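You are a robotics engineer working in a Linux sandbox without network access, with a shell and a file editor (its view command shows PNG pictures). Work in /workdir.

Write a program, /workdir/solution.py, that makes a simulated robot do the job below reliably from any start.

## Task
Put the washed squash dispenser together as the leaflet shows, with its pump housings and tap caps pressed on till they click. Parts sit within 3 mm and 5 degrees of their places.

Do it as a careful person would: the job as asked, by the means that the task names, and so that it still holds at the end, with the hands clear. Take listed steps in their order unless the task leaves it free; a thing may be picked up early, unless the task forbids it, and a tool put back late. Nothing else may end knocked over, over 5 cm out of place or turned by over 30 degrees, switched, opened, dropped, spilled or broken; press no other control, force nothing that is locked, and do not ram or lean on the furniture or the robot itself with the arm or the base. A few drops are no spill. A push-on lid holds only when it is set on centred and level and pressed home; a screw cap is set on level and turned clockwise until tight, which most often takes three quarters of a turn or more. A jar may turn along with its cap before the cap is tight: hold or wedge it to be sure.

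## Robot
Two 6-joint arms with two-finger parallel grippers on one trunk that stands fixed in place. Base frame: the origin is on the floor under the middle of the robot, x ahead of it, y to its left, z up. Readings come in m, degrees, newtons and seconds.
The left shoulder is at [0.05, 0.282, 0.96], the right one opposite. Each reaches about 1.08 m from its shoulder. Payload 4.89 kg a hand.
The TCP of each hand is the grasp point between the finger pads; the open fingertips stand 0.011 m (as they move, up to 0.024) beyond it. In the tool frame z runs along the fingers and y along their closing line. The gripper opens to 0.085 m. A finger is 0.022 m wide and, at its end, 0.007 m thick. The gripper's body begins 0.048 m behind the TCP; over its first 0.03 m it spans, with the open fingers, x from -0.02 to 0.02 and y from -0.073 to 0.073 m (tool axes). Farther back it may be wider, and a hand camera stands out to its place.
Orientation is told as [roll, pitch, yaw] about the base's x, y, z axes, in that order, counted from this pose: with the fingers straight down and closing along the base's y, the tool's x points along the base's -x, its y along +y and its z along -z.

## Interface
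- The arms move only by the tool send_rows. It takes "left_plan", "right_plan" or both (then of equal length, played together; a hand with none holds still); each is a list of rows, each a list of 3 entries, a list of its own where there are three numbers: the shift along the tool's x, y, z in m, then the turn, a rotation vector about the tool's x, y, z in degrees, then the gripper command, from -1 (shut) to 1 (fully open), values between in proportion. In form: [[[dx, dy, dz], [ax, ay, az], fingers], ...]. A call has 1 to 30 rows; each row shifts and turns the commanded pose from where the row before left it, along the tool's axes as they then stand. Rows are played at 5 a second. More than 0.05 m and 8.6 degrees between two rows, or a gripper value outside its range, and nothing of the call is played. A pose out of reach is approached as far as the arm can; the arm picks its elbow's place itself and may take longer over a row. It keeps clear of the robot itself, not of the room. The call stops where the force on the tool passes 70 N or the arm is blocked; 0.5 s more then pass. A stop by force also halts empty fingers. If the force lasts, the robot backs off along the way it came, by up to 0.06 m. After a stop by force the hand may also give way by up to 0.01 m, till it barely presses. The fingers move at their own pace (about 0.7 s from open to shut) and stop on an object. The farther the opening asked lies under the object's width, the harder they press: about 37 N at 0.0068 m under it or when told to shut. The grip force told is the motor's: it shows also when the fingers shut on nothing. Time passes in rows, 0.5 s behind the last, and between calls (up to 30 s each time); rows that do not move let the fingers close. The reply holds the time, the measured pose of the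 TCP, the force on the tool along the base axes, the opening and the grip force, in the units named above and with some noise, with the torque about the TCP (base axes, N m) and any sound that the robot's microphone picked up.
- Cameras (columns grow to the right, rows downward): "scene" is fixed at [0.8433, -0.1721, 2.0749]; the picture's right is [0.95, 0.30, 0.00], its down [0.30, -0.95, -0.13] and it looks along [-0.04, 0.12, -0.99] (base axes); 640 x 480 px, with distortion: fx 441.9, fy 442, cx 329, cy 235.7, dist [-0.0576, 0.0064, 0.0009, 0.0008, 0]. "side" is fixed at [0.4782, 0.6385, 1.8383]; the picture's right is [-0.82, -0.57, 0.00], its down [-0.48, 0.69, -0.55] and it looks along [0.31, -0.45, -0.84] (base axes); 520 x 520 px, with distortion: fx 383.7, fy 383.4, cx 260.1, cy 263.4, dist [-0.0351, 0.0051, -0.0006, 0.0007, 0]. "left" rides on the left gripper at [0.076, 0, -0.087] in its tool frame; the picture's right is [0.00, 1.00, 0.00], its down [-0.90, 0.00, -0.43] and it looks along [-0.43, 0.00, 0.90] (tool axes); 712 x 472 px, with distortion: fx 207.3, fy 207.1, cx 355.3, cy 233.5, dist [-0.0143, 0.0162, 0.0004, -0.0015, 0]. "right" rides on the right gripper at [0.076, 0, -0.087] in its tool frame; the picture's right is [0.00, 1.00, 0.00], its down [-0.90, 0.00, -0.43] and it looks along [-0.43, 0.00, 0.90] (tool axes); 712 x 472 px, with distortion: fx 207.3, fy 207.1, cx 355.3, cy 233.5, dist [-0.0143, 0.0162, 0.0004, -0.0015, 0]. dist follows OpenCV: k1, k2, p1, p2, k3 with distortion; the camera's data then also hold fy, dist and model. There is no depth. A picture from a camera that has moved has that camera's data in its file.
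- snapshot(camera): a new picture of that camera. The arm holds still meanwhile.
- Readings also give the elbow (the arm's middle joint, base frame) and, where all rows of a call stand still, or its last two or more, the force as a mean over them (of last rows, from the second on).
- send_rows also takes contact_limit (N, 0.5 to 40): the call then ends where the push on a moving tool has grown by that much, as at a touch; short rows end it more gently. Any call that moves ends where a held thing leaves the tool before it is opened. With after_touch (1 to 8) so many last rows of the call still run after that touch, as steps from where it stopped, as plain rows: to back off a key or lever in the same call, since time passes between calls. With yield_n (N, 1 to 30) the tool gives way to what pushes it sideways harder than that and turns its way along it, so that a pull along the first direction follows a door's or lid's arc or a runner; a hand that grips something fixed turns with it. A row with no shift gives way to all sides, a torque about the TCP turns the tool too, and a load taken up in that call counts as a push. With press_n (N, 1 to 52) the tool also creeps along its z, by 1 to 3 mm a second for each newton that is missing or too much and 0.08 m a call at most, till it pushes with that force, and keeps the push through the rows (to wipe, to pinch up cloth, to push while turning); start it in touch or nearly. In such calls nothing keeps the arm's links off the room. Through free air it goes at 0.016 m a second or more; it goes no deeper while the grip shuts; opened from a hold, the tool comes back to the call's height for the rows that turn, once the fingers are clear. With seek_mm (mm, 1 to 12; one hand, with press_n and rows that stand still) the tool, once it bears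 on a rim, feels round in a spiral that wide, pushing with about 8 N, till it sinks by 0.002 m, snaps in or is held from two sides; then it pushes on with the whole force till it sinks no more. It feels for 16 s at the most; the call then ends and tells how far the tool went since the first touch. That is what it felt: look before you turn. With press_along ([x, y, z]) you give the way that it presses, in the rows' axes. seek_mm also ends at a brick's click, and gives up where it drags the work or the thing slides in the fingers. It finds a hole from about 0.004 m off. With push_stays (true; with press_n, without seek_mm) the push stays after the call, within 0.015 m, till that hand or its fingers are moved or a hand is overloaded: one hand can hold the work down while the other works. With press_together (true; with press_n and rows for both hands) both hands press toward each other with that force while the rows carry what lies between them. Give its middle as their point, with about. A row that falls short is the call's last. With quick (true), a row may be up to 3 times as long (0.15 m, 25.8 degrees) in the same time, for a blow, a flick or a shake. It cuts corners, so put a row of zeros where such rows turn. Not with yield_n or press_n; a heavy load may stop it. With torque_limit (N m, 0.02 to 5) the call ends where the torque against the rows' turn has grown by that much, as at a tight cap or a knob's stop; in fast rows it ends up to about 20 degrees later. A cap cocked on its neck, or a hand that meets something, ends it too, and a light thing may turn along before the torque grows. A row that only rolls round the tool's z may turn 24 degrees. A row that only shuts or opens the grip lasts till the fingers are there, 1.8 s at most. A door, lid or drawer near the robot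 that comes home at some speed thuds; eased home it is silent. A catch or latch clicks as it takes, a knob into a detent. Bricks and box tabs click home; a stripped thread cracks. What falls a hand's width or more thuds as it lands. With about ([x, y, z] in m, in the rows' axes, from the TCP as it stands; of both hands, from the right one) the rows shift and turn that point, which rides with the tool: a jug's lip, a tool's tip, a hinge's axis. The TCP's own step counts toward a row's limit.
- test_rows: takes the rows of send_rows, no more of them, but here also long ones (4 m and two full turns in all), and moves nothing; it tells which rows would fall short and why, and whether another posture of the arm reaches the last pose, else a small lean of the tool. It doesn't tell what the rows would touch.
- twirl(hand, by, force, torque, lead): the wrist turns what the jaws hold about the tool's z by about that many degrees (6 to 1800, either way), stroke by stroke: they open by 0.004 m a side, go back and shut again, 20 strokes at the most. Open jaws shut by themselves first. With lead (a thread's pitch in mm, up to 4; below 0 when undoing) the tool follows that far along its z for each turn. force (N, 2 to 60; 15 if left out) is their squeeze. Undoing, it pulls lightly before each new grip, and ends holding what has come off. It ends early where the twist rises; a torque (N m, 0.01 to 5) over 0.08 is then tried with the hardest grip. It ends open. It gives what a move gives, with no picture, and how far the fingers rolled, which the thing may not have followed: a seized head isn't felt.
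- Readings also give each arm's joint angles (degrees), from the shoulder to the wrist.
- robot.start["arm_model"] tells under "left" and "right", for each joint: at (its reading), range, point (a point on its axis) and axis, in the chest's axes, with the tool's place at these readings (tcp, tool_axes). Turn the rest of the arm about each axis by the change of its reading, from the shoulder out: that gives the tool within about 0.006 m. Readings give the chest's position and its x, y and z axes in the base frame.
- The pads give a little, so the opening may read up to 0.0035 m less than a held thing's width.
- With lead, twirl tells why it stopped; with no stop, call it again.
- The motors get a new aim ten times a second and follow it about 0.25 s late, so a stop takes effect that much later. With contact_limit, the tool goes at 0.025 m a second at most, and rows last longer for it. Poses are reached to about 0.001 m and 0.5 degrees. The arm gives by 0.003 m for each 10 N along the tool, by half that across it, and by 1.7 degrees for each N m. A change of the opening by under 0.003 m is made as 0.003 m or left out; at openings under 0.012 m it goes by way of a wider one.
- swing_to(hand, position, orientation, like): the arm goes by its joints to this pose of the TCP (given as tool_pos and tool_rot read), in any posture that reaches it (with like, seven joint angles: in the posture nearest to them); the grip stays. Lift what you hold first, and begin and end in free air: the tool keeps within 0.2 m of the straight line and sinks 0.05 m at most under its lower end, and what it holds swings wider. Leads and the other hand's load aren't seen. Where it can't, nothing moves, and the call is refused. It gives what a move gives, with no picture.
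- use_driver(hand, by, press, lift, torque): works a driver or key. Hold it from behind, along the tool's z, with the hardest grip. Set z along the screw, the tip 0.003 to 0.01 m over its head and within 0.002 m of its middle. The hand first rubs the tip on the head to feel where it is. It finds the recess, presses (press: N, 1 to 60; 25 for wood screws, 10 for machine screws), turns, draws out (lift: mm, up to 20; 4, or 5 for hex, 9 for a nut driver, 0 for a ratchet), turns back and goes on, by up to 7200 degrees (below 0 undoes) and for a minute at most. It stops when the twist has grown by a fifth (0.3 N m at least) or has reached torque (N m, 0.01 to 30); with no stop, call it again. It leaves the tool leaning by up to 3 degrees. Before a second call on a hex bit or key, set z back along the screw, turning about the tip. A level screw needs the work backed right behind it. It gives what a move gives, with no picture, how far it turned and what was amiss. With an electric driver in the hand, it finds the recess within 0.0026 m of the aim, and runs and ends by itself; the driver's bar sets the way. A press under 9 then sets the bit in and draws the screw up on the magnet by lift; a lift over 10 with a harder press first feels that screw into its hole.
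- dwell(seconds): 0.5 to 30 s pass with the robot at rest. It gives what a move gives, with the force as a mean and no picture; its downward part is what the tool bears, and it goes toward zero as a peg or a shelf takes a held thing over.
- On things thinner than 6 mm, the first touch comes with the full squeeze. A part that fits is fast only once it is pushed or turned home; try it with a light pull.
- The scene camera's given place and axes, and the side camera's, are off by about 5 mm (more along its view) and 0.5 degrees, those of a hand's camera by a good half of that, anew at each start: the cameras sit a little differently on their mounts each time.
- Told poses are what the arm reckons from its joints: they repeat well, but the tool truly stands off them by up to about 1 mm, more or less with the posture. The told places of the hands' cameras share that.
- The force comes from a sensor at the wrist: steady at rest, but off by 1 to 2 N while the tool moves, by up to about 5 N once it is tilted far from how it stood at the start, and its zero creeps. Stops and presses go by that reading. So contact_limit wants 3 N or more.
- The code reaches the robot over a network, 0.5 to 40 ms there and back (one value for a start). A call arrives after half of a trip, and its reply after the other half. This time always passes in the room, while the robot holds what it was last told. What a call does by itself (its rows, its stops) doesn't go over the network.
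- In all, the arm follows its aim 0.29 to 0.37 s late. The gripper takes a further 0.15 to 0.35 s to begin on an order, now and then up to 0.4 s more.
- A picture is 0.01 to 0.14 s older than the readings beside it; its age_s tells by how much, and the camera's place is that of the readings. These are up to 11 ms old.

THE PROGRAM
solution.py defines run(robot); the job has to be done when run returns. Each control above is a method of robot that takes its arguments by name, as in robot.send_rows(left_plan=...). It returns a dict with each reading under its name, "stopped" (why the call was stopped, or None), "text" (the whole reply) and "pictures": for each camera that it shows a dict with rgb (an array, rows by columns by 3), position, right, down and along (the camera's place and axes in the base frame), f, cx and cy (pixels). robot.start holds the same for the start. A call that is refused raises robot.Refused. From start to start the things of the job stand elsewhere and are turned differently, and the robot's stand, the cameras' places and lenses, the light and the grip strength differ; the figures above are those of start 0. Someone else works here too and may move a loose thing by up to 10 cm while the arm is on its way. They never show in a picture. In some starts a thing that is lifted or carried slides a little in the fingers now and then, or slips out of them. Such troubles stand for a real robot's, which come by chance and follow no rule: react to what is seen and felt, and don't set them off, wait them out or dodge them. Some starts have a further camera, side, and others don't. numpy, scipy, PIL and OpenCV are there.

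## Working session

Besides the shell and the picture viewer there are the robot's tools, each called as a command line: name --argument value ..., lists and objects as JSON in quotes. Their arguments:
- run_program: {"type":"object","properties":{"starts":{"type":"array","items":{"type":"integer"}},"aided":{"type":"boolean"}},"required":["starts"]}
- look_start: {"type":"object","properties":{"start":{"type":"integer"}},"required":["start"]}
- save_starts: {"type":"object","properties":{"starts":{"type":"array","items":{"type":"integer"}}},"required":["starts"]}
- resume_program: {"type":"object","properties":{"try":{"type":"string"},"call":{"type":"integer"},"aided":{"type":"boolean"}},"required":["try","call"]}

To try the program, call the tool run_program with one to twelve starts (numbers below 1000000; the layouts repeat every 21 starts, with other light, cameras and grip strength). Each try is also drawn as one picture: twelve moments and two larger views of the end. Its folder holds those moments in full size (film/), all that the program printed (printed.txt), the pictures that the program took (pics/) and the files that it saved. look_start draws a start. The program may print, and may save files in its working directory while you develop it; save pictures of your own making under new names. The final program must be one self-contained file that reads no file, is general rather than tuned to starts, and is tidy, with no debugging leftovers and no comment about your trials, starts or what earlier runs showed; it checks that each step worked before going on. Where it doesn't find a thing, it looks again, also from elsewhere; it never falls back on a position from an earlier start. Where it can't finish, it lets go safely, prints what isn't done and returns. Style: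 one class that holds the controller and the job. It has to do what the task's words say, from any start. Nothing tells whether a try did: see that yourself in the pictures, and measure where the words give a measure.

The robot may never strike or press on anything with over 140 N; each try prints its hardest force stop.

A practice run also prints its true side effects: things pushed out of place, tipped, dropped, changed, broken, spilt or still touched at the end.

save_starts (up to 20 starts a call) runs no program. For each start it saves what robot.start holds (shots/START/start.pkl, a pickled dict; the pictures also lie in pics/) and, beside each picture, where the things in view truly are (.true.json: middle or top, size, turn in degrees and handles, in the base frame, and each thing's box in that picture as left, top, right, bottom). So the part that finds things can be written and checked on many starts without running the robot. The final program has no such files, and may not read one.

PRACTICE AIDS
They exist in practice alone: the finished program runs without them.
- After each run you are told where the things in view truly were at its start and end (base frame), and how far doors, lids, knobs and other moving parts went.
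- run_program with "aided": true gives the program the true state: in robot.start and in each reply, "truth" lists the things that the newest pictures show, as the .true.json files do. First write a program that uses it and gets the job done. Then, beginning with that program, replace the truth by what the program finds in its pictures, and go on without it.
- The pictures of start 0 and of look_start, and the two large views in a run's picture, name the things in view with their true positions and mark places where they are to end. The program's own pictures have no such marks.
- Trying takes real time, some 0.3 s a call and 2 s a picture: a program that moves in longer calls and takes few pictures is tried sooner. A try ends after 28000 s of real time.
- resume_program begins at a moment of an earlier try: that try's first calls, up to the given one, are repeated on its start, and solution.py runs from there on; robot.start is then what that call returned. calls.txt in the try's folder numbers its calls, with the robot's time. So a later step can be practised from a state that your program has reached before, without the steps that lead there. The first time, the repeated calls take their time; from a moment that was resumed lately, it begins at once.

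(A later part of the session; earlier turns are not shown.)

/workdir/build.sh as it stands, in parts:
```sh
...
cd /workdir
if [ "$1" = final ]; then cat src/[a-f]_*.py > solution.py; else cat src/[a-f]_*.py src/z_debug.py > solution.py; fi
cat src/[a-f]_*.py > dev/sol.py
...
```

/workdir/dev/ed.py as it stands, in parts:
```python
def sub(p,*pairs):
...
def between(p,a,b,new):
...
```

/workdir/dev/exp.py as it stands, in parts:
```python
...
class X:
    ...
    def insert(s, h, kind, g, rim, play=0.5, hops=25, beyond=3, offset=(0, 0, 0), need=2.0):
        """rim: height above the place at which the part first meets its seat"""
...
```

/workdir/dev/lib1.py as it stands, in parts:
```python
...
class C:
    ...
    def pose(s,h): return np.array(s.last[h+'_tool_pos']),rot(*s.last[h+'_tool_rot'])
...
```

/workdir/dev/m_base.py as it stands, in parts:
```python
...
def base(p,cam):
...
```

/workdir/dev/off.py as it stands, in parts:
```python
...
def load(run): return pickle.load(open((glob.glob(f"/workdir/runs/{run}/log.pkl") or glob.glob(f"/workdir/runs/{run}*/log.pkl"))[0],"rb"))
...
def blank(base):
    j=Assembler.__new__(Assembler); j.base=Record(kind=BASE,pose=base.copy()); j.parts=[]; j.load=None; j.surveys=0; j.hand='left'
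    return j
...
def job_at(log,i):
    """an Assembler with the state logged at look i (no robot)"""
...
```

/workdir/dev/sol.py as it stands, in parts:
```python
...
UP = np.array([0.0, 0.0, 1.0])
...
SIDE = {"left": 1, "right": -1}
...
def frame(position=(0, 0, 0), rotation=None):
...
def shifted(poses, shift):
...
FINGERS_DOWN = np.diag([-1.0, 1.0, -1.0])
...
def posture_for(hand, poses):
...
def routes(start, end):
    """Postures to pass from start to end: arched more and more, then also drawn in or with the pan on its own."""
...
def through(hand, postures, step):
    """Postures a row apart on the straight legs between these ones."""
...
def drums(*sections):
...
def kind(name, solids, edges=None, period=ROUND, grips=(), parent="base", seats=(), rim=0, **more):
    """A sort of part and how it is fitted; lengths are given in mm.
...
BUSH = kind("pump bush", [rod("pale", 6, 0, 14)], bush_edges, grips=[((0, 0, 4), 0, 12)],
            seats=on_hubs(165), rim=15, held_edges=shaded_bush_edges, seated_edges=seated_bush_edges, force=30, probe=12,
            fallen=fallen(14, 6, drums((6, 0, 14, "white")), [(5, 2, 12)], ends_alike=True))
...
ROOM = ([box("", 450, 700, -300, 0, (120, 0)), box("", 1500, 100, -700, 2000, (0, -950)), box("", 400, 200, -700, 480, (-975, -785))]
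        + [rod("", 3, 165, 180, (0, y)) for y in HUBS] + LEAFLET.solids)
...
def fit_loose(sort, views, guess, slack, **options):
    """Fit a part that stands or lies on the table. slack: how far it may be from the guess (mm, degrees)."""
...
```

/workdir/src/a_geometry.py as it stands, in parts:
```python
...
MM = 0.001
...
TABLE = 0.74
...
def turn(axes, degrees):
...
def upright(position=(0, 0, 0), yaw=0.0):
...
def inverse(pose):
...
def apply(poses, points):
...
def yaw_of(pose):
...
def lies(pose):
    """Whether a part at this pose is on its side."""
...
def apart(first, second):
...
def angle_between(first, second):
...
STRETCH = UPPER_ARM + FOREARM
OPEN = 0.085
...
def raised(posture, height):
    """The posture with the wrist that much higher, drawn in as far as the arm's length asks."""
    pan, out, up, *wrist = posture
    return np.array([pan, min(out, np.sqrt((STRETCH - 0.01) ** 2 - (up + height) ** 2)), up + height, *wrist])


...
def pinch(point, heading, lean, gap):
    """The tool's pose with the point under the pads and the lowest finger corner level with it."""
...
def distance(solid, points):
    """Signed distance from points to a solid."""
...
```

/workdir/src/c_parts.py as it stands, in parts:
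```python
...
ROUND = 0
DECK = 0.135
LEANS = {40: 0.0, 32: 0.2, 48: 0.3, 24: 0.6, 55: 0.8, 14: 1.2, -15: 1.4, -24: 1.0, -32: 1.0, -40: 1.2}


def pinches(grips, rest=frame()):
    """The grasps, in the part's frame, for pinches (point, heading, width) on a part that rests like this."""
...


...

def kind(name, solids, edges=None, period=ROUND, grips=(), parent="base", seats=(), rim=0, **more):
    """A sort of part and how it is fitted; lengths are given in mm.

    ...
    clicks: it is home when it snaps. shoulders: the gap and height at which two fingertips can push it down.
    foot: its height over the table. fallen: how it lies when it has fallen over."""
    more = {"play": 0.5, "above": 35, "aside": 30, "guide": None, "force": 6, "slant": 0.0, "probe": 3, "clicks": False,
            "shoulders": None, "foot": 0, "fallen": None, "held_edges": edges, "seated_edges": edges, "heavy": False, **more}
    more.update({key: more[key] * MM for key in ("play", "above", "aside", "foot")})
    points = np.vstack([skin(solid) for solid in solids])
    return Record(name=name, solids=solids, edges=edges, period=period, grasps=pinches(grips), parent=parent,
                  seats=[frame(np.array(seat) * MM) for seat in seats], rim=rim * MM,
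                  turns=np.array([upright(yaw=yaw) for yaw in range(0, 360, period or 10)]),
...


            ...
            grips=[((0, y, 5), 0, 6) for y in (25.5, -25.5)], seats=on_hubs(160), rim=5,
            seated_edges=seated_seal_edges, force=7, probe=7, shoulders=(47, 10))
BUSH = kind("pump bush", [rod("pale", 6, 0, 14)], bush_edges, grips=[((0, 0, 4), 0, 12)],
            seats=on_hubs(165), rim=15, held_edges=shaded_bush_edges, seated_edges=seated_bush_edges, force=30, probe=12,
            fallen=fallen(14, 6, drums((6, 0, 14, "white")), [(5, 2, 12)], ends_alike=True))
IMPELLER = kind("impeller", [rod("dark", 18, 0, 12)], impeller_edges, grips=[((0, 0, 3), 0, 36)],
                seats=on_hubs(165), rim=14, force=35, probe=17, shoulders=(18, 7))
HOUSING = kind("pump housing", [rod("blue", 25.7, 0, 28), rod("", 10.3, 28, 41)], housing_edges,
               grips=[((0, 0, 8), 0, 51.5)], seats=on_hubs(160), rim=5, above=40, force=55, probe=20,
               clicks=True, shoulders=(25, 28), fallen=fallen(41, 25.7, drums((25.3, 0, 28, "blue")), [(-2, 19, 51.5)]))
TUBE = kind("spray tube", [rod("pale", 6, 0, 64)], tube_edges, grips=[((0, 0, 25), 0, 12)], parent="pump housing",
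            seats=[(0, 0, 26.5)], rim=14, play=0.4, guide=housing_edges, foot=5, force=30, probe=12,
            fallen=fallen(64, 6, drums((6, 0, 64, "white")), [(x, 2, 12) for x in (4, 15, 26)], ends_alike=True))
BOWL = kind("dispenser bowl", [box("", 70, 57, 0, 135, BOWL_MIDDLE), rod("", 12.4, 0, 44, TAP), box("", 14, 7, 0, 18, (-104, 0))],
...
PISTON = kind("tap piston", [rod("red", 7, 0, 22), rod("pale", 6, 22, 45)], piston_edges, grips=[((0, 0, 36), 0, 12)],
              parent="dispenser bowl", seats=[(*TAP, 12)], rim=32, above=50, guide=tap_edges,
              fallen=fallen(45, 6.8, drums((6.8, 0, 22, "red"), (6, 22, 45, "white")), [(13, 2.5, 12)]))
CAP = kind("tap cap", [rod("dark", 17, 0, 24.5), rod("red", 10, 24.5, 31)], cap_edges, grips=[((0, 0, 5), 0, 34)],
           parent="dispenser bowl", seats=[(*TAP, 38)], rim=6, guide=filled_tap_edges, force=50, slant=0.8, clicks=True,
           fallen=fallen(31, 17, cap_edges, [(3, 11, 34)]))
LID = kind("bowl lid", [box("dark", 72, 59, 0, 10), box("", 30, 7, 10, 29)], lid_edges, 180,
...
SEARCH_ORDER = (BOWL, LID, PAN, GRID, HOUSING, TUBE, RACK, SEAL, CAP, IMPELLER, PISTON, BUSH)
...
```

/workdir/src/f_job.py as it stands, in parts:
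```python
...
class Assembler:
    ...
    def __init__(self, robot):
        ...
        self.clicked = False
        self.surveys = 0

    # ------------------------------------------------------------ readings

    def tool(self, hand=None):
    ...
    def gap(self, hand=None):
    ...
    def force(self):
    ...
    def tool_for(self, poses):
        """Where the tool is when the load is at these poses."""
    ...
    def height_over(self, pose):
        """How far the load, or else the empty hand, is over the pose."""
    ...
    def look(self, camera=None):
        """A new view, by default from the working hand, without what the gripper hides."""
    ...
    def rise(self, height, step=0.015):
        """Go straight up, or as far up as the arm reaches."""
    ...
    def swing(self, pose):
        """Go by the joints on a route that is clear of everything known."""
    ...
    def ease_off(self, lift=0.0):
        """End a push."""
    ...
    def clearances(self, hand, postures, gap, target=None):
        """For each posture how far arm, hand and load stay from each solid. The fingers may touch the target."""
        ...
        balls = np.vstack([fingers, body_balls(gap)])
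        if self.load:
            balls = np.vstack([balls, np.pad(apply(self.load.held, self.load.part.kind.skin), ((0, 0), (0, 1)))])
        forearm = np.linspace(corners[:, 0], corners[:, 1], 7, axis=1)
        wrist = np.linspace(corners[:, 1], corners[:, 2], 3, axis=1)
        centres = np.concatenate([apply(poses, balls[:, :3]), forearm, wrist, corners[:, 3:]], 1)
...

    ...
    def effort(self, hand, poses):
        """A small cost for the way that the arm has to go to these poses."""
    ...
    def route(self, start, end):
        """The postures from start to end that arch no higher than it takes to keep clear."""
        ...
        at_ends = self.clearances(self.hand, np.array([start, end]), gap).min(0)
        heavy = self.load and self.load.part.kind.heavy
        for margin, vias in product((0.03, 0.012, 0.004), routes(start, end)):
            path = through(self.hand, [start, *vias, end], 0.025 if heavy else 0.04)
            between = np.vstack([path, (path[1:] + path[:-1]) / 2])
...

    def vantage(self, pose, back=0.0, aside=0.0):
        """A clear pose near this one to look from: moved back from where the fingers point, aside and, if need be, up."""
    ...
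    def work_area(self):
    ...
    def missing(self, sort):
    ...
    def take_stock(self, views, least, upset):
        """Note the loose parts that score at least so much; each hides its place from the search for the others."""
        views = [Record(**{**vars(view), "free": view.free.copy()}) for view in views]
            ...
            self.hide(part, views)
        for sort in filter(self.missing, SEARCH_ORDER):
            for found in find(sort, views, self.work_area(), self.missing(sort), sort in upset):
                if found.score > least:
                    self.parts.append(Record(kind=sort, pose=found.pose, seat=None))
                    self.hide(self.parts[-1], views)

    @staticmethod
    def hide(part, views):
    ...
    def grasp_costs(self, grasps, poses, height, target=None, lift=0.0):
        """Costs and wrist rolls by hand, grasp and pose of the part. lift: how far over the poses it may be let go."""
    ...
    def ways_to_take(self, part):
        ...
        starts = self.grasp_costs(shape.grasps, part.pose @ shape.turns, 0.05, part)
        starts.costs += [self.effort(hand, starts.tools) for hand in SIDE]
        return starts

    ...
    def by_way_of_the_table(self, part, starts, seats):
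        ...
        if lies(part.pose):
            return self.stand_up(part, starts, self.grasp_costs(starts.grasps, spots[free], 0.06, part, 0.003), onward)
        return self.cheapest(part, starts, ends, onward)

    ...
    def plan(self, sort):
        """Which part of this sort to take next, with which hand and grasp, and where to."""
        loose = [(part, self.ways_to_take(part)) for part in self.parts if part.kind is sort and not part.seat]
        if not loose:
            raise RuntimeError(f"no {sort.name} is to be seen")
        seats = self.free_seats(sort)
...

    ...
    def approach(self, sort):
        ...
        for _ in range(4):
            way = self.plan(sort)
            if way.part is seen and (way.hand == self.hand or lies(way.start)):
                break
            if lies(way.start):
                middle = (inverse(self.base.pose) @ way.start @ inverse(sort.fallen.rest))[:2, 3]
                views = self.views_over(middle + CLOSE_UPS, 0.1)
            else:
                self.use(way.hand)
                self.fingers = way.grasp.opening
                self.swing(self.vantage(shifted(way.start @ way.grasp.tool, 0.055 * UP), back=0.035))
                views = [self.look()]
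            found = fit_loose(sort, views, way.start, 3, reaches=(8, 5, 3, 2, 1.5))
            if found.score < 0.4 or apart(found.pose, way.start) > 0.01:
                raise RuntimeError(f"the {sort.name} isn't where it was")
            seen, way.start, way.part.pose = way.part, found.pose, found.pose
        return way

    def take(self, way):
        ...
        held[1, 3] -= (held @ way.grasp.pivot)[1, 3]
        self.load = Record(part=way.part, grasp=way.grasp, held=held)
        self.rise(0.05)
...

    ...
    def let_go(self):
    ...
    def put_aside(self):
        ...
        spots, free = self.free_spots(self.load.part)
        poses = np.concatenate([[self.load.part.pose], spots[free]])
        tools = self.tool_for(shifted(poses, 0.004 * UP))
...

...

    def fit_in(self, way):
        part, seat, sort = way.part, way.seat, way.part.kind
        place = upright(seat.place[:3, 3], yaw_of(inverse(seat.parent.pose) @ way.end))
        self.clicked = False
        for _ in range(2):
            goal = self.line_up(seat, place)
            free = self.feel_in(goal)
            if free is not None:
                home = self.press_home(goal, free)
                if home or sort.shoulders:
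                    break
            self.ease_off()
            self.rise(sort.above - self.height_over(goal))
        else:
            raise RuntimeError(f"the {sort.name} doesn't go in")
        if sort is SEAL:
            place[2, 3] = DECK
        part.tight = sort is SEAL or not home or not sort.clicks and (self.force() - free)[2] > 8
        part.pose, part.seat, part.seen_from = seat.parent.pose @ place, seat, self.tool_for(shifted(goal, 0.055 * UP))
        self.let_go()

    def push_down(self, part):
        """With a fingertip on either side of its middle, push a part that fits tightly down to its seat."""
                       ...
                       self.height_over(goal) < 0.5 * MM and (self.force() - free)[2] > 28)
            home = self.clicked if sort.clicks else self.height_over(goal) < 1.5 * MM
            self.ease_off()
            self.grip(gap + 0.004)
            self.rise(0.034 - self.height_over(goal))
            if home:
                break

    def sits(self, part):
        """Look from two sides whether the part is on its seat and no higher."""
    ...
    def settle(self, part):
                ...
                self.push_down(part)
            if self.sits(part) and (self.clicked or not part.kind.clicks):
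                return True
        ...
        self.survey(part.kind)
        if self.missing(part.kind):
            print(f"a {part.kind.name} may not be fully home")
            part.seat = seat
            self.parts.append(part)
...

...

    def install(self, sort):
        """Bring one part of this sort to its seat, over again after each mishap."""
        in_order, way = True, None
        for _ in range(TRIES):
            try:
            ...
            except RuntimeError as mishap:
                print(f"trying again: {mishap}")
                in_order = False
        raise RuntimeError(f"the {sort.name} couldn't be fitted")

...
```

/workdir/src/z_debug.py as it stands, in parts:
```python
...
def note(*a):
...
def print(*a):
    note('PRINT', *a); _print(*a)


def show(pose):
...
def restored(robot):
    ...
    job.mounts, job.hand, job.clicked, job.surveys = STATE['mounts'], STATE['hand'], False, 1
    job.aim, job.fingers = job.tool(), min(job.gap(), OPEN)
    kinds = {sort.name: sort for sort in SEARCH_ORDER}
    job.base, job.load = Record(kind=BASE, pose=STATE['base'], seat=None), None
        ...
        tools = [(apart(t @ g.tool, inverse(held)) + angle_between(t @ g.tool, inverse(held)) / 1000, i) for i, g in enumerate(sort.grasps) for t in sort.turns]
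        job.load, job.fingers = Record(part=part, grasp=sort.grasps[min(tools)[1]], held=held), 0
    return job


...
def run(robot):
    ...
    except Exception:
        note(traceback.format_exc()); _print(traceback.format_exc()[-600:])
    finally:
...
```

```bash
cd /workdir && grep -v "   find " runs/025_start18/notes.txt | sed -n 3,40p | cut -c1-190; echo; grep -n -A3 "on purpose" runs/025_start11/notes.txt | cut -c1-150; grep -E "TILTED|find pump bush" runs/025_start11/notes.txt | head -8 | cut -c1-150;  grep -E "TILTED|find pump bush" runs/025_start7/notes.txt | head -8 | cut -c1-150; echo; grep -v "   find " runs/025_start13/notes.txt | sed -n '/on purpose/,$p' | head -70 | cut -c1-170
```

```text
== #20 t=54 drip pan left cost 2.5 lean 40 w3 from [624.3  31.9 776.3] roll 141 to [758.5  53.3 788.5] roll 163  0.0s
   look 8 
   fit approach 1.00/90 d [-0.5 -0. -1.1] [ 0. -0. -0.]
== #23 t=74 drip pan left cost 2.0 lean 40 w3 from [623.9  31.7 775.2] roll 141 to [758.5  53.3 788.5] roll 163  0.0s
   grip 3.2 35.2N
   look 9 truth-est [1. 0. 1.] tilt 0 yaw 0
   fit measure_load 0.93/67 d [ 0.2 0. -0.6] [0.2 0.2 0.1]
   look 10 truth-est [1. 1. 2.] tilt 0 yaw 0
   fit measure_load 0.56/40 d [-0.8 0. -0.3] [ 0.1 -0.4 0.9]
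   look 11 truth-est [0. 1. 1.] tilt 0 yaw -0
   fit measure_load 0.44/32 d [-0.8 0. -0.5] [ 0.1 -0.4 1. ]
   fit line_up 0.95/21 d [-0. -1.5 -0.9] [ 0. -0. -0.5]
   TEXT #34 ['stopped in row 3 (left hand): the held thing left the tool; the commanded pose is now the measured one']
PRINT trying again: the drip pan slipped out of the fingers
== #88 t=214 drip pan left cost 3.0 lean 32 w3 from [643.6 331.6 776.5] roll 4 to [ 760.1 -153.7  788.7] roll 149  0.0s
   look 36 
   fit approach 0.46/42 d [-3.1 -2.5 0. ] [ 0. -0. -0.1]
== #91 t=253 drip pan left cost 2.6 lean 32 w3 from [647.  334.  776.6] roll 4 to [ 760.1 -153.7  788.7] roll 149  0.0s
PRINT trying again: something is in the way to the drip pan
== #147 t=384 drip pan left cost 3.0 lean 32 w3 from [643.  331.9 776. ] roll 4 to [ 760.2 -153.4  788.8] roll 149  0.0s
   look 61 
   fit approach 0.46/43 d [ 2.9 -2.3 0. ] [0. 0. 0.3]
== #150 t=424 drip pan left cost 2.6 lean 32 w3 from [639.5 334.3 776.1] roll 4 to [ 760.2 -153.4  788.8] roll 149  0.0s
PRINT trying again: something is in the way to the drip pan
PRINT trying again: no drip pan is to be seen
PRINT trying again: no drip pan is to be seen
== #317 t=878 drip pan left cost 3.0 lean 32 w3 from [643.5 331.9 776. ] roll 4 to [ 760.2 -153.6  788.8] roll 149  0.0s
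   look 134 
   fit approach 0.46/43 d [ 2.8 -2.3 -0. ] [ 0. -0. 0.1]
== #320 t=917 drip pan left cost 2.6 lean 32 w3 from [640.5 334.3 776. ] roll 4 to [ 760.2 -153.6  788.8] roll 149  0.0s
PRINT trying again: something is in the way to the drip pan
== #376 t=1048 drip pan left cost 3.0 lean 32 w3 from [643.3 332.  775.7] roll 4 to [ 760.2 -153.5  788.7] roll 149  0.0s
   look 159 
   fit approach 0.47/44 d [ 2.7 -2.2 0. ] [ 0. -0. -0.1]
== #379 t=1087 drip pan left cost 2.6 lean 32 w3 from [640.7 334.3 775.7] roll 4 to [ 760.2 -153.5  788.7] roll 149  0.0s
PRINT trying again: something is in the way to the drip pan
PRINT trying again: no drip pan is to be seen
PRINT trying again: no drip pan is to be seen

91:PRINT trying again: dropped pump bush on purpose
92-   TILTED 34 ['pump bush [1030. -338.  746.] tilt 90 yaw 42.0']
93-   find dispenser bowl 0.79@1040,-245,-2 0.70@916,230,-1
94-   find bowl lid 0.96@987,437,75 0.86@983,-452,129
   find pump bush 0.82@747,-541,0 0.78@836,-348,0
   TILTED 34 ['pump bush [1030. -338.  746.] tilt 90 yaw 42.0']
   find pump bush 0.82@747,-542,-0 0.63@1028,-333,131,tilt90
   find pump bush 0.59@1027,-333,-49,tilt90
   find pump bush 0.72@1027,-332,-50,tilt90
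   find pump bush 0.60@1038,-343,-36,tilt90
   find pump bush 0.71@1036,-344,-53,tilt90
   find pump bush 0.64@1037,-343,-54,tilt90
   find pump bush 0.78@763,-361,0 0.52@619,-174,0
   find pump bush 0.59@762,-360,-0 0.11@586,-637,77,tilt90
   find pump bush 0.62@762,-360,-0 0.11@582,-668,-0
   find pump bush 0.65@763,-361,-0 0.14@585,-657,-69,tilt90
   find pump bush 0.07@601,-514,3,tilt90
   find pump bush 0.06@575,-539,-46,tilt90
   find pump bush 0.11@585,-641,77,tilt90
   find pump bush 0.13@576,-657,-50,tilt90

PRINT trying again: dropped pump bush on purpose
   TILTED 34 ['pump bush [ 763. -137.  746.] tilt 90 yaw 78.0']
== #211 t=397 pump bush right cost 3.3 lean 40 w12 from [ 854.8 -334.2  769.2] roll 146 to [893.8 -20.2 935. ] roll 148  0.1s
PRINT trying again: there is no clear way for the arm
== #232 t=457 pump bush right cost 3.3 lean 40 w12 from [ 855.3 -334.8  769.5] roll 146 to [894.  -20.2 935. ] roll 148  0.1s
PRINT trying again: there is no clear way for the arm
== #253 t=516 pump bush right cost 3.3 lean 40 w12 from [ 855.5 -335.   769.6] roll 146 to [894.1 -19.7 935.1] roll 148  0.1s
   look 58 
   fit approach 1.00/40 d [-0.1 -0.2 0. ] [ 0. -0. -0.]
== #256 t=535 pump bush right cost 2.7 lean 40 w12 from [ 855.5 -335.3  769.6] roll 146 to [894.1 -19.7 935.1] roll 148  0.1s
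   grip 12.3 49.5N
   look 59 truth-est [-1. -1. -0.] tilt 0 yaw 0
   fit measure_load 1.00/30 d [ 0.5 0. -0. ] [ 0. -0.4 -0. ]
   look 60 truth-est [ 0. -1.  1.] tilt 1 yaw 0
   fit measure_load 0.73/22 d [ 0. 0. -0.] [0. 0.1 0. ]
   look 61 truth-est [ 0. -1.  0.] tilt 0 yaw 0
   fit measure_load 0.70/21 d [ 0.1 -0. 0. ] [-0. 0.1 -0. ]
   fit line_up 0.98/320 d [-0.6 0.2 0.5] [0. 0. 0.1]
   lower #269 free [ 0.9  0.1 -0.9] F [0.2 0.2 3.3]
   look 62 
   look 63  |1.00 [ 0.3 0. -0.9] [-0. -0.1 0. ] |0.99 [ 0.2 0. -0.1] [ 0. -0.1 -0. ] |0.96 [-0. -0. 0.9] [ 0. -0.1 -0. ]
   placed pump bush True truth-est [ 0. -1. -1.] tilt 0 yaw 0
== #276 t=565 pump bush right cost 9.8 lean 40 w12 from [ 749.2 -130.8  768.3] roll -147 to [ 890.3 -391.1  761.6] roll -119 SETDOWN 0.7s
   look 64 
   look 65 
   look 66 
   fit approach 0.85/62 d [ 1.1 -0.6 -0.5] [-5.9 0.1 -0. ]
== #283 t=582 pump bush right cost 9.6 lean 40 w12 from [ 749.1 -132.5  767.8] roll -153 to [ 890.3 -391.1  761.6] roll -119 SETDOWN 0.6s
   grip 12.3 49.5N
   look 67 truth-est [-7.  2. -7.] tilt 90 yaw 0
   TILTED 67 ['pump bush [ 763. -136.  795.] tilt 90 yaw 75.0']
   fit measure_load 0.83/25 d [-0.1 -0. -0.5] [0. 0.3 0. ]
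PRINT trying again: the pump bush slipped out of the fingers
   TEXT #290 ['stopped in row 1 (right hand): the held thing left the tool; the commanded pose is now the measured one']
   TILTED 68 ['pump bush [ 890. -280.  746.] tilt 90 yaw 158.0']
== #310 t=645 pump bush right cost 9.7 lean 40 w12 from [ 885.9 -292.4  767.8] roll 108 to [669.2  -0.3 761.6] roll 103 SETDOWN 0.6s
   look 76 
   look 77 
   look 78 
   fit approach 0.83/80 d [ 0.3 -2.1 -0.1] [-3.1 0.2 -0. ]
== #318 t=676 pump bush right cost 9.3 lean 40 w12 from [ 885.2 -291.9  767.8] roll 104 to [669.2  -0.3 761.6] roll 103 SETDOWN 0.6s
   grip 12.3 49.4N
   look 79 truth-est [-3. -8. -8.] tilt 90 yaw 0
   TILTED 79 ['pump bush [ 891. -279.  796.] tilt 90 yaw 158.0']
   fit measure_load 0.87/26 d [-0. -0. -0.1] [0. 0.3 0. ]
   lower #325 touch  F [-0.6  0.1  0.8]
== #328 t=705 pump bush right cost 2.9 lean 40 w12 from [678.4 -28.7 769.8] roll 115 to [895.5 105.  935.5] roll 146  0.1s
   look 80 
   TILTED 80 ['pump bush [679. -20. 747.] tilt 180 yaw 139.0']
   fit approach 1.00/40 d [0.6 1.5 0. ] [-0. 0. -0.]
== #330 t=710 pump bush right cost 2.6 lean 40 w12 from [677.1 -27.9 769.8] roll 115 to [895.5 105.  935.5] roll 146  0.1s
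   grip 12.3 49.7N
   look 81 truth-est [ 0. -1. -0.] tilt 180 yaw 0
   TILTED 81 ['pump bush [679. -20. 797.] tilt 180 yaw 139.0']
   fit measure_load 0.93/28 d [0.1 0. 0. ] [ 0. -0.2 -0. ]
   TEXT #337 ['heard: thud']
PRINT trying again: dropped pump bush on purpose
PRINT trying again: no pump bush is to be seen
PRINT trying again: no pump bush is to be seen
PRINT trying again: no pump bush is to be seen
PRINT trying again: no pump bush is to be seen
PRINT trying again: no pump bush is to be seen
PRINT trying again: no pump bush is to be seen
PRINT trying again: no pump bush is to be seen
PRINT trying again: no pump bush is to be seen
PRINT trying again: no hand gets the pump bush to its place
PRINT stopped: the pump bush couldn't be fitted; not done: pump bush, impeller, impeller, pump housing, pump housing, spray tube, spray tube, dispenser bowl, dispenser bo
```

```bash
cd /workdir && cat > dev/why.py <<'E'
import sys; sys.path.insert(0,'/workdir/dev')
from off import *
def names(j): return ['trunk','arm']+['room%d'%i for i in range(len(ROOM))]+['base%d'%i for i in range(4)]+[p.kind.name for p in j.parts if not (j.load and p is j.load.part) for s in p.kind.solids]
def tight(j,postures,gap,n=3,target=None):
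    c=j.clearances(j.hand,np.array(postures),gap,target); r=c.min(0); N=names(j)
    return [(N[i],round(float(r[i])*1000),int(c[:,i].argmin())) for i in np.argsort(r)[:n]]
def why(j,goal):
    a,b=posture_for(j.hand,j.tool()),posture_for(j.hand,goal)
    print(np.round(a,2).tolist(),np.round(b,2).tolist(),tight(j,[a],j.fingers),tight(j,[b],j.fingers))
    try: print('route',len(j.route(a,b)))
    except RuntimeError as e: print(e)
    for k,vias in enumerate(routes(a,b)):
        if k%36 in (0,12,35): p=through(j.hand,[a,*vias,b],0.04); print(k,len(p),tight(j,p,j.fingers))
E
cat > /tmp/a.py <<'E'
import sys; sys.path.insert(0,'/workdir/dev')
from why import *
log=load('025_start13')
print([(i,log[i]['hand'],log[i]['call']) for i in (40,41,49,57,58)])
j=job_at(log,58); k=job_at(log,41); j.reply=k.reply; j.hand=k.hand
way=j.plan(BUSH); print(j.hand,way.hand)
if j.hand!=way.hand: why(j,frame([0.42,0.3*SIDE[j.hand],1.02],FINGERS_DOWN))
j.hand=way.hand; j.fingers=way.grasp.opening
why(j,j.vantage(shifted(way.start @ way.grasp.tool, 0.055 * UP), back=0.035))
E
python3 /tmp/a.py; sed -n 286,291p runs/025_start13/calls.txt;  sed -n 30,36p runs/025_start18/calls.txt; python3 - <<'E'
import glob,numpy as np
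from collections import defaultdict
R=defaultdict(list)
for f in glob.glob('/workdir/runs/024*/notes.txt'):
    for l in open(f):
        if l.startswith('=='): k=l.split()[4] if l.split()[4] not in('left','right') else l.split()[3]
        if 'fit approach' in l: R[k].append(float(l.split()[2].split('/')[0]))
for k in sorted(R): print(k,len(R[k]),np.sort(R[k])[:6],end='; ')
E
```

```text
[(40, 'left', 209), (41, 'left', 211), (49, 'left', 232), (57, 'left', 253), (58, 'right', 256)]
left right
[21.29, 0.27, 0.24, 21.31, -15.26, -146.81] [2.24, 0.26, 0.3, 0.0, 0.0, 2.24] [('trunk', 169, 0), ('pump housing', 243, 0), ('pump housing', 248, 0)] [('trunk', 148, 0), ('room0', 292, 0), ('pump housing', 309, 0)]
route 24
0 24 [('trunk', 148, 22), ('pump housing', 243, 1), ('pump housing', 248, 0)]
12 29 [('trunk', 148, 26), ('pump housing', 272, 0), ('pump housing', 277, 0)]
35 38 [('trunk', 148, 29), ('pump housing', 277, 0), ('pump housing', 282, 0)]
36 28 [('trunk', 103, 24), ('pump housing', 243, 0), ('pump housing', 248, 0)]
48 33 [('trunk', 103, 28), ('pump housing', 272, 0), ('pump housing', 277, 0)]
71 42 [('trunk', 103, 31), ('pump housing', 277, 0), ('pump housing', 282, 0)]
72 32 [('trunk', 73, 26), ('pump housing', 243, 0), ('pump housing', 248, 0)]
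84 37 [('trunk', 73, 30), ('pump housing', 272, 0), ('pump housing', 277, 0)]
107 46 [('trunk', 73, 33), ('pump housing', 277, 0), ('pump housing', 282, 0)]
108 25 [('trunk', 148, 23), ('pump housing', 243, 0), ('pump housing', 248, 0)]
120 28 [('trunk', 148, 24), ('pump housing', 266, 0), ('pump housing', 271, 0)]
143 32 [('trunk', 148, 25), ('pump housing', 266, 0), ('pump housing', 271, 0)]
144 31 [('trunk', 148, 28), ('pump housing', 278, 0), ('pump housing', 283, 0)]
156 33 [('trunk', 148, 24), ('pump housing', 266, 0), ('pump housing', 271, 0)]
179 40 [('trunk', 148, 31), ('pump housing', 277, 0), ('pump housing', 282, 0)]
[-2.24, 0.26, 0.3, 0.0, 0.0, -2.24] [-12.32, 0.54, -0.0, 31.84, 25.62, 145.15] [('room2', 50, 0), ('trunk', 148, 0), ('spray tube', 276, 0)] [('room2', 9, 0), ('pump bush', 49, 0), ('dispenser bowl', 50, 0)]
route 23
0 23 [('room2', 6, 19), ('pump bush', 49, 21), ('dispenser bowl', 49, 20)]
12 28 [('room2', 5, 25), ('pump bush', 49, 27), ('dispenser bowl', 49, 24)]
35 37 [('room2', 6, 34), ('pump bush', 49, 36), ('dispenser bowl', 50, 36)]
36 29 [('room2', -6, 23), ('tap piston', 20, 22), ('spray tube', 30, 20)]
48 34 [('room2', -7, 28), ('pump bush', 49, 33), ('dispenser bowl', 49, 30)]
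71 43 [('room2', 6, 40), ('pump bush', 49, 42), ('dispenser bowl', 50, 42)]
72 34 [('room2', -7, 27), ('spray tube', 7, 27), ('tap piston', 13, 28)]
84 39 [('room2', -7, 30), ('spray tube', 43, 31), ('pump bush', 49, 38)]
107 48 [('room2', 5, 32), ('pump bush', 49, 47), ('dispenser bowl', 50, 47)]
108 26 [('dispenser bowl', -20, 21), ('room2', 9, 24), ('dispenser bowl', 14, 20)]
120 29 [('room2', 5, 26), ('dispenser bowl', 23, 21), ('pump bush', 49, 28)]
143 30 [('room2', 6, 28), ('pump bush', 49, 29), ('dispenser bowl', 50, 29)]
144 32 [('dispenser bowl', -18, 26), ('room2', 5, 29), ('pump bush', 49, 31)]
156 34 [('room2', 6, 31), ('pump bush', 49, 33), ('dispenser bowl', 50, 33)]
179 38 [('room2', 6, 35), ('pump bush', 49, 37), ('dispenser bowl', 50, 37)]
286 589.4 s send_rows
287 591.4 s send_rows
288 591.4 s snapshot
289 602.5 s send_rows
290 602.9 s send_rows
291 604.0 s send_rows
30 83.3 s snapshot
31 85.2 s send_rows
32 85.3 s snapshot
33 87.2 s send_rows
34 88.3 s send_rows
35 89.4 s send_rows
36 90.7 s send_rows
bowl 14 [0.7  0.78 0.81 0.85 0.85 0.86]; bush 19 [0.97 1.   1.   1.   1.   1.  ]; cap 12 [0.95 0.95 0.95 0.96 0.96 0.97]; grid 12 [0.73 0.82 0.91 0.99 1.   1.  ]; housing 17 [0.78 0.84 0.84 0.85 0.85 0.86]; impeller 16 [0.91 0.95 0.98 0.98 0.98 1.  ]; lid 13 [0.   0.62 0.95 1.   1.   1.  ]; pan 13 [0.7  0.72 0.87 0.89 0.9  0.97]; piston 12 [0.73 0.73 0.77 0.77 0.8  0.84]; seal 24 [0.94 0.97 0.97 0.98 0.98 0.99]; tube 28 [0.21 0.21 0.21 0.23 0.25 0.25]; 
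```

```bash
cd /workdir && cat > /tmp/e.py <<'E'
import sys; sys.path.insert(0,'/workdir/dev')
from ed import *
sub('src/a_geometry.py','''    pan, out, up, *wrist = posture
    return np.array([pan, min(out, np.sqrt((STRETCH - 0.01) ** 2 - (up + height) ** 2)), up + height, *wrist])''',
'''    pan, out, up, *wrist = posture
    up = min(up + height, 0.9 * STRETCH)
    return np.array([pan, min(out, np.sqrt((STRETCH - 0.01) ** 2 - up**2)), up, *wrist])''')
p='src/c_parts.py'
between(p,'def pinches(','def kind(name','''def pinches(point, heading, width, rest=frame(), extra=0.0):
    """The grasps, in the part's frame, for a pinch at this point of a part that rests like this."""
    point, width = np.array(point) * MM, width * MM
    return [Record(width=width, opening=min(OPEN, width + 0.016), cost=cost + extra, pivot=inverse(rest) @ upright(point, heading),
                   tool=inverse(rest) @ pinch(point, heading, lean, width)) for lean, cost in LEANS.items()]


def fallen(height, radius, edges, grips, ends_alike=False):
    """How a round part lies on its side: along x, with its middle over the origin. The fingers may be
    a little askew on it, as it turns between them. grips: point, heading and width of each pinch."""
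    rest = frame(np.array([-height / 2, 0, radius]) * MM, turn("y", 90))
    yaws = list(product((0, 180) if ends_alike else (0,), (0, -18, 18)))
    return Record(rest=rest, edges=edges, turns=np.array([inverse(rest) @ upright(yaw=end + askew) @ rest for end, askew in yaws]),
                  turn_costs=[abs(askew) / 12 for _, askew in yaws],
                  grasps=[grasp for point, heading, width in grips for back in (0, 180)
                          for grasp in pinches(point, heading + back, width, rest, 4 * point[0] / height)])


''')
sub(p,'''period=period, grasps=pinches(grips), parent=parent,
''','''period=period, parent=parent,
                  grasps=[grasp for grip in grips for grasp in pinches(*grip)], turn_costs=0,
''','[(5, 2, 12)]','[((3, 0, 1.5), 0, 12), ((5, 0, 1.5), 0, 12), ((0, 0, 2), 90, 14)]',
'[(-2, 19, 51.5)]','[((0, 0, 19), 0, 51.5)]','[(x, 2, 12) for x in (4, 15, 26)]','[((x, 0, 2), 0, 12) for x in (4, 15, 26)]',
'[(13, 2.5, 12)]','[((13, 0, 2.5), 0, 12)]','[(3, 11, 34)]','[((3, 0, 11), 0, 34)]',
'''            fallen=fallen(14, 6, drums((6, 0, 14, "white")), ''','''            fallen=fallen(14, 6, drums((6, 0, 14, "white")),
                          ''')
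p='src/f_job.py'
sub(p,'product((0.03, 0.012, 0.004), routes(start, end))','product((0.03, 0.012, 0.005, 0), routes(start, end))',
'''        heavy = self.load and self.load.part.kind.heavy
''','','0.025 if heavy else 0.04','0.025 if self.load else 0.04',
'''        self.surveys = 0
''','''        self.surveys = 0
        self.grasp_tried = None
        self.grasps_failed = []
''',
'''        for sort in filter(self.missing, SEARCH_ORDER):
            for found in find(sort, views, self.work_area(), self.missing(sort), sort in upset):
                if found.score > least:
                    self.parts.append(Record(kind=sort, pose=found.pose, seat=None))
                    self.hide(self.parts[-1], views)
''','''        for bar in (least + 0.15, least):
            for sort in filter(self.missing, SEARCH_ORDER):
                for found in find(sort, views, self.work_area(), self.missing(sort), sort in upset):
                    if found.score > bar:
                        self.parts.append(Record(kind=sort, pose=found.pose, seat=None))
                        self.hide(self.parts[-1], views)
''',
'''        """Note the loose parts that score at least so much; each hides its place from the search for the others."""''',
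'''        """Note the loose parts that score at least so much, the plainest first; each hides its place from further searches."""''',
'''        starts.costs += [self.effort(hand, starts.tools) for hand in SIDE]
''','''        starts.costs += [self.effort(hand, starts.tools) + shape.turn_costs for hand in SIDE]
        for failed in self.grasps_failed:
            starts.costs += (apart(starts.tools, failed) < 0.02) & (angle_between(starts.tools, failed) < 15)
''',
'''            way = self.plan(sort)
            if way.part is seen and (way.hand == self.hand or lies(way.start)):
                break
            if lies(way.start):
                middle = (inverse(self.base.pose) @ way.start @ inverse(sort.fallen.rest))[:2, 3]
''','''            way = self.plan(sort)
            self.grasp_tried = way.start @ way.grasp.tool
            if way.part is seen and (way.hand == self.hand or lies(way.start)):
                break
            if lies(way.start):
                middle = (inverse(self.base.pose) @ way.start @ inverse(sort.fallen.rest))[:2, 3]
''',
'''                self.swing(self.vantage(shifted(way.start @ way.grasp.tool, 0.055 * UP), back=0.035))
                views = [self.look()]
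            found = fit_loose(sort, views, way.start, 3, reaches=(8, 5, 3, 2, 1.5))
            if found.score < 0.4 or apart(found.pose, way.start) > 0.01:
                raise RuntimeError(f"the {sort.name} isn't where it was")
            seen, way.start, way.part.pose = way.part, found.pose, found.pose
''','''                self.swing(self.vantage(shifted(self.grasp_tried, 0.055 * UP), back=0.035))
                views = [self.look()]
            seen = way.part
            found = fit_loose(sort, views, seen.pose, 3, reaches=(8, 5, 3, 2, 1.5))
            if found.score < 0.55 or apart(found.pose, seen.pose) > 0.01:
                raise RuntimeError(f"the {sort.name} isn't where it was")
            seen.pose, way.start = found.pose, found.pose @ inverse(seen.pose) @ way.start
''',
'''        self.load = Record(part=way.part, grasp=way.grasp, held=held)''','''        self.load = Record(part=way.part, grasp=way.grasp, held=held, origin=way.start)''',
'''        poses = np.concatenate([[self.load.part.pose], spots[free]])''','''        poses = np.concatenate([[self.load.origin], spots[free]])''',
'''        if not loose:
            raise RuntimeError(f"no {sort.name} is to be seen")''','''        if self.missing(sort):
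            raise RuntimeError(f"a {sort.name} is not to be seen")''',
'self.grasp_costs(starts.grasps, spots[free], 0.06, part, 0.003)','self.grasp_costs(starts.grasps, spots[free], 0.06, part, 0.0035)')
between(p,'    def fit_in(self, way):','    def push_down(self, part):','''    def fit_in(self, way):
        """Put the load on its seat. From when it hangs over the seat, that is where it is looked for if it slips."""
        part, seat, sort = way.part, way.seat, way.part.kind
        place = upright(seat.place[:3, 3], yaw_of(inverse(seat.parent.pose) @ way.end))
        self.clicked = part.felt_home = part.tight = False
        for _ in range(2):
            goal = self.line_up(seat, place)
            part.pose, part.seat = shifted(goal, -sort.sink * UP), seat
            part.seen_from = self.tool_for(shifted(goal, 0.055 * UP))
            free = self.feel_in(goal)
            if free is not None:
                part.felt_home = self.press_home(goal, free) and not sort.sink
                if part.felt_home or sort.shoulders:
                    part.tight = not part.felt_home or not sort.clicks and (self.force() - free)[2] > 8
                    return self.let_go()
            self.ease_off()
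            self.rise(sort.above - self.height_over(goal))
            part.seat = None
        raise RuntimeError(f"the {sort.name} doesn't go in")

''')
sub(p,'''            home = self.clicked if sort.clicks else self.height_over(goal) < 1.5 * MM
''','''            part.felt_home = self.clicked if sort.clicks else self.height_over(goal) < 1.5 * MM
''','''            if home:
                break

    def sits''','''            if part.felt_home:
                break

    def sits''',
'''            if self.sits(part) and (self.clicked or not part.kind.clicks):''','''            if self.sits(part) and (part.felt_home or not part.kind.clicks):''',
'''        if self.missing(part.kind):
            print(f"a {part.kind.name} may not be fully home")
''','''        if part.felt_home and self.missing(part.kind):
            print(f"the {part.kind.name} was felt to go home and lies nowhere else")
''','''        if self.load:
            self.rise(0.03)
''','''        if self.load:
            self.load.part.seat = None
            self.rise(0.03)
''','''                print(f"trying again: {mishap}")
''','''                print(f"trying again: {mishap}")
                self.grasps_failed.append(self.grasp_tried)
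''','''        self.grasp_tried = None
''','''        self.grasp_tried = frame()
''','''    def install(self, sort):
        """Bring one part of this sort to its seat, over again after each mishap."""
        in_order, way = True, None
''','''    def install(self, sort):
        """Bring one part of this sort to its seat, over again after each mishap."""
        in_order, way = not self.missing(sort), None
''')
p='src/c_parts.py'
sub(p,'"foot": 0, "fallen"','"sink": 0, "foot": 0, "fallen"','("play", "above", "aside", "foot")','("play", "above", "aside", "sink", "foot")',
'    foot: its height over','    sink: how far they push it beyond the place where it is let go. foot: its height over','probe=7, shoulders=(47, 10))','probe=7, shoulders=(47, 10), sink=25)','DECK = 0.135\n','')
sub('src/z_debug.py',"job.load, job.fingers = Record(part=part, grasp=sort.grasps[min(tools)[1]], held=held), 0","job.load, job.fingers = Record(part=part, grasp=sort.grasps[min(tools)[1]], held=held, origin=part.pose), 0",
"    job.aim, job.fingers = job.tool(), min(job.gap(), OPEN)\n","    job.aim, job.fingers, job.grasp_tried, job.grasps_failed = job.tool(), min(job.gap(), OPEN), frame(), []\n",
"    note('PRINT', *a); _print(*a)\n","    note('PRINT', *a); _print(*a)\n    if DROP and sum('PRINT' in l and ('to be seen' in l or 'no hand' in l) for l in LINES) > 2: raise KeyError('hopeless')\n",
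"_print(traceback.format_exc()[-600:])","_print(traceback.format_exc()[-300:])")
sub('dev/off.py',"j.surveys=0; j.hand='left'","j.surveys=0; j.hand='left'; j.grasps_failed=[]")
E
python3 /tmp/e.py && ./build.sh && cat > /tmp/a.py <<'E'
import sys; sys.path.insert(0,'/workdir/dev')
from why import *
log=load('025_start13')
j=job_at(log,64); w=j.plan(BUSH); print(w.cost,show(w.start@w.grasp.tool),(inverse(BUSH.fallen.rest@frame())@frame())[0,3],(BUSH.fallen.rest@w.grasp.pivot)[:3,3]/MM,show(w.end@w.grasp.tool))
# feasibility of lying parts all over the table
rng=np.random.default_rng(1)
for sort,run,i in ((BUSH,'024_start12',None),(TUBE,'024_start12',None),(PISTON,'024_start12',None),(CAP,'024_start12',None),(HOUSING,'024_start12',None)):
    log=load(run); i=[i for i,k in enumerate(log) if k['load'] and k['load'][0]==sort.name][3]-1
    out=[]
    for n in range(14):
        j=job_at(log,i); part=[p for p in j.parts if p.kind is sort and not p.seat][0]
        while 1:
            part.pose=upright([rng.uniform(.62,.95),rng.uniform(-.5,-.1),TABLE],rng.uniform(0,360))@sort.fallen.rest
            if min(distance(s,apply(inverse(o.pose)@part.pose,sort.skin)).min() for o in [j.base,*j.parts] if o is not part for s in o.kind.solids)>0.003: break
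        t=time.time()
        try: w=j.plan(sort); r='%.0f'%w.cost+'L'*int(lies(w.end))
        except RuntimeError: r='X(%.0f,%.0f,%.0f)'%(*part.pose[:2,3]/MM,yaw_of(part.pose@inverse(sort.fallen.rest)))
        out.append(r+'/%.0fs'%(time.time()-t))
    print(sort.name,*out)
E
python3 /tmp/a.py
```

```text
12.694841783388869 [ 749.2 -130.8  767.8] [-180.   -40.   -20.4] 0.006000000000000002 [5.  0.  1.5] [ 890.3 -390.6  761.6] [-180.    50.   -89.9]
pump bush 25L/4s 13/1s 16/1s 13/1s 13/1s 15/1s 15/1s 15/1s 12/1s 18/4s 25L/4s 35L/4s 12/1s 29L/4s
spray tube 6/2s X(936,-155,170)/5s X(864,-197,101)/5s 6/2s 7/2s 8/2s 6/2s 10/2s 6/2s 11/2s 6/2s 8/2s 9/2s 7/2s
tap piston 10/1s 12/1s 12/1s 9/1s 16/2s 13/1s 9/1s 9/1s 16/1s 10/1s 9/1s 9/1s 8/1s 10/1s
tap cap 7/1s 9/1s 9/1s 7/1s 7/1s 8/1s 9/1s 7/1s 8/1s 7/1s 9/1s 8/1s 7/1s 7/1s
pump housing 15L/1s 8/1s 6/1s 9/1s 9/1s 15L/1s 11/1s 15L/1s 14L/1s X(608,-469,-13)/1s 6/1s X(803,-321,-153)/1s 6/1s 8/1s
```

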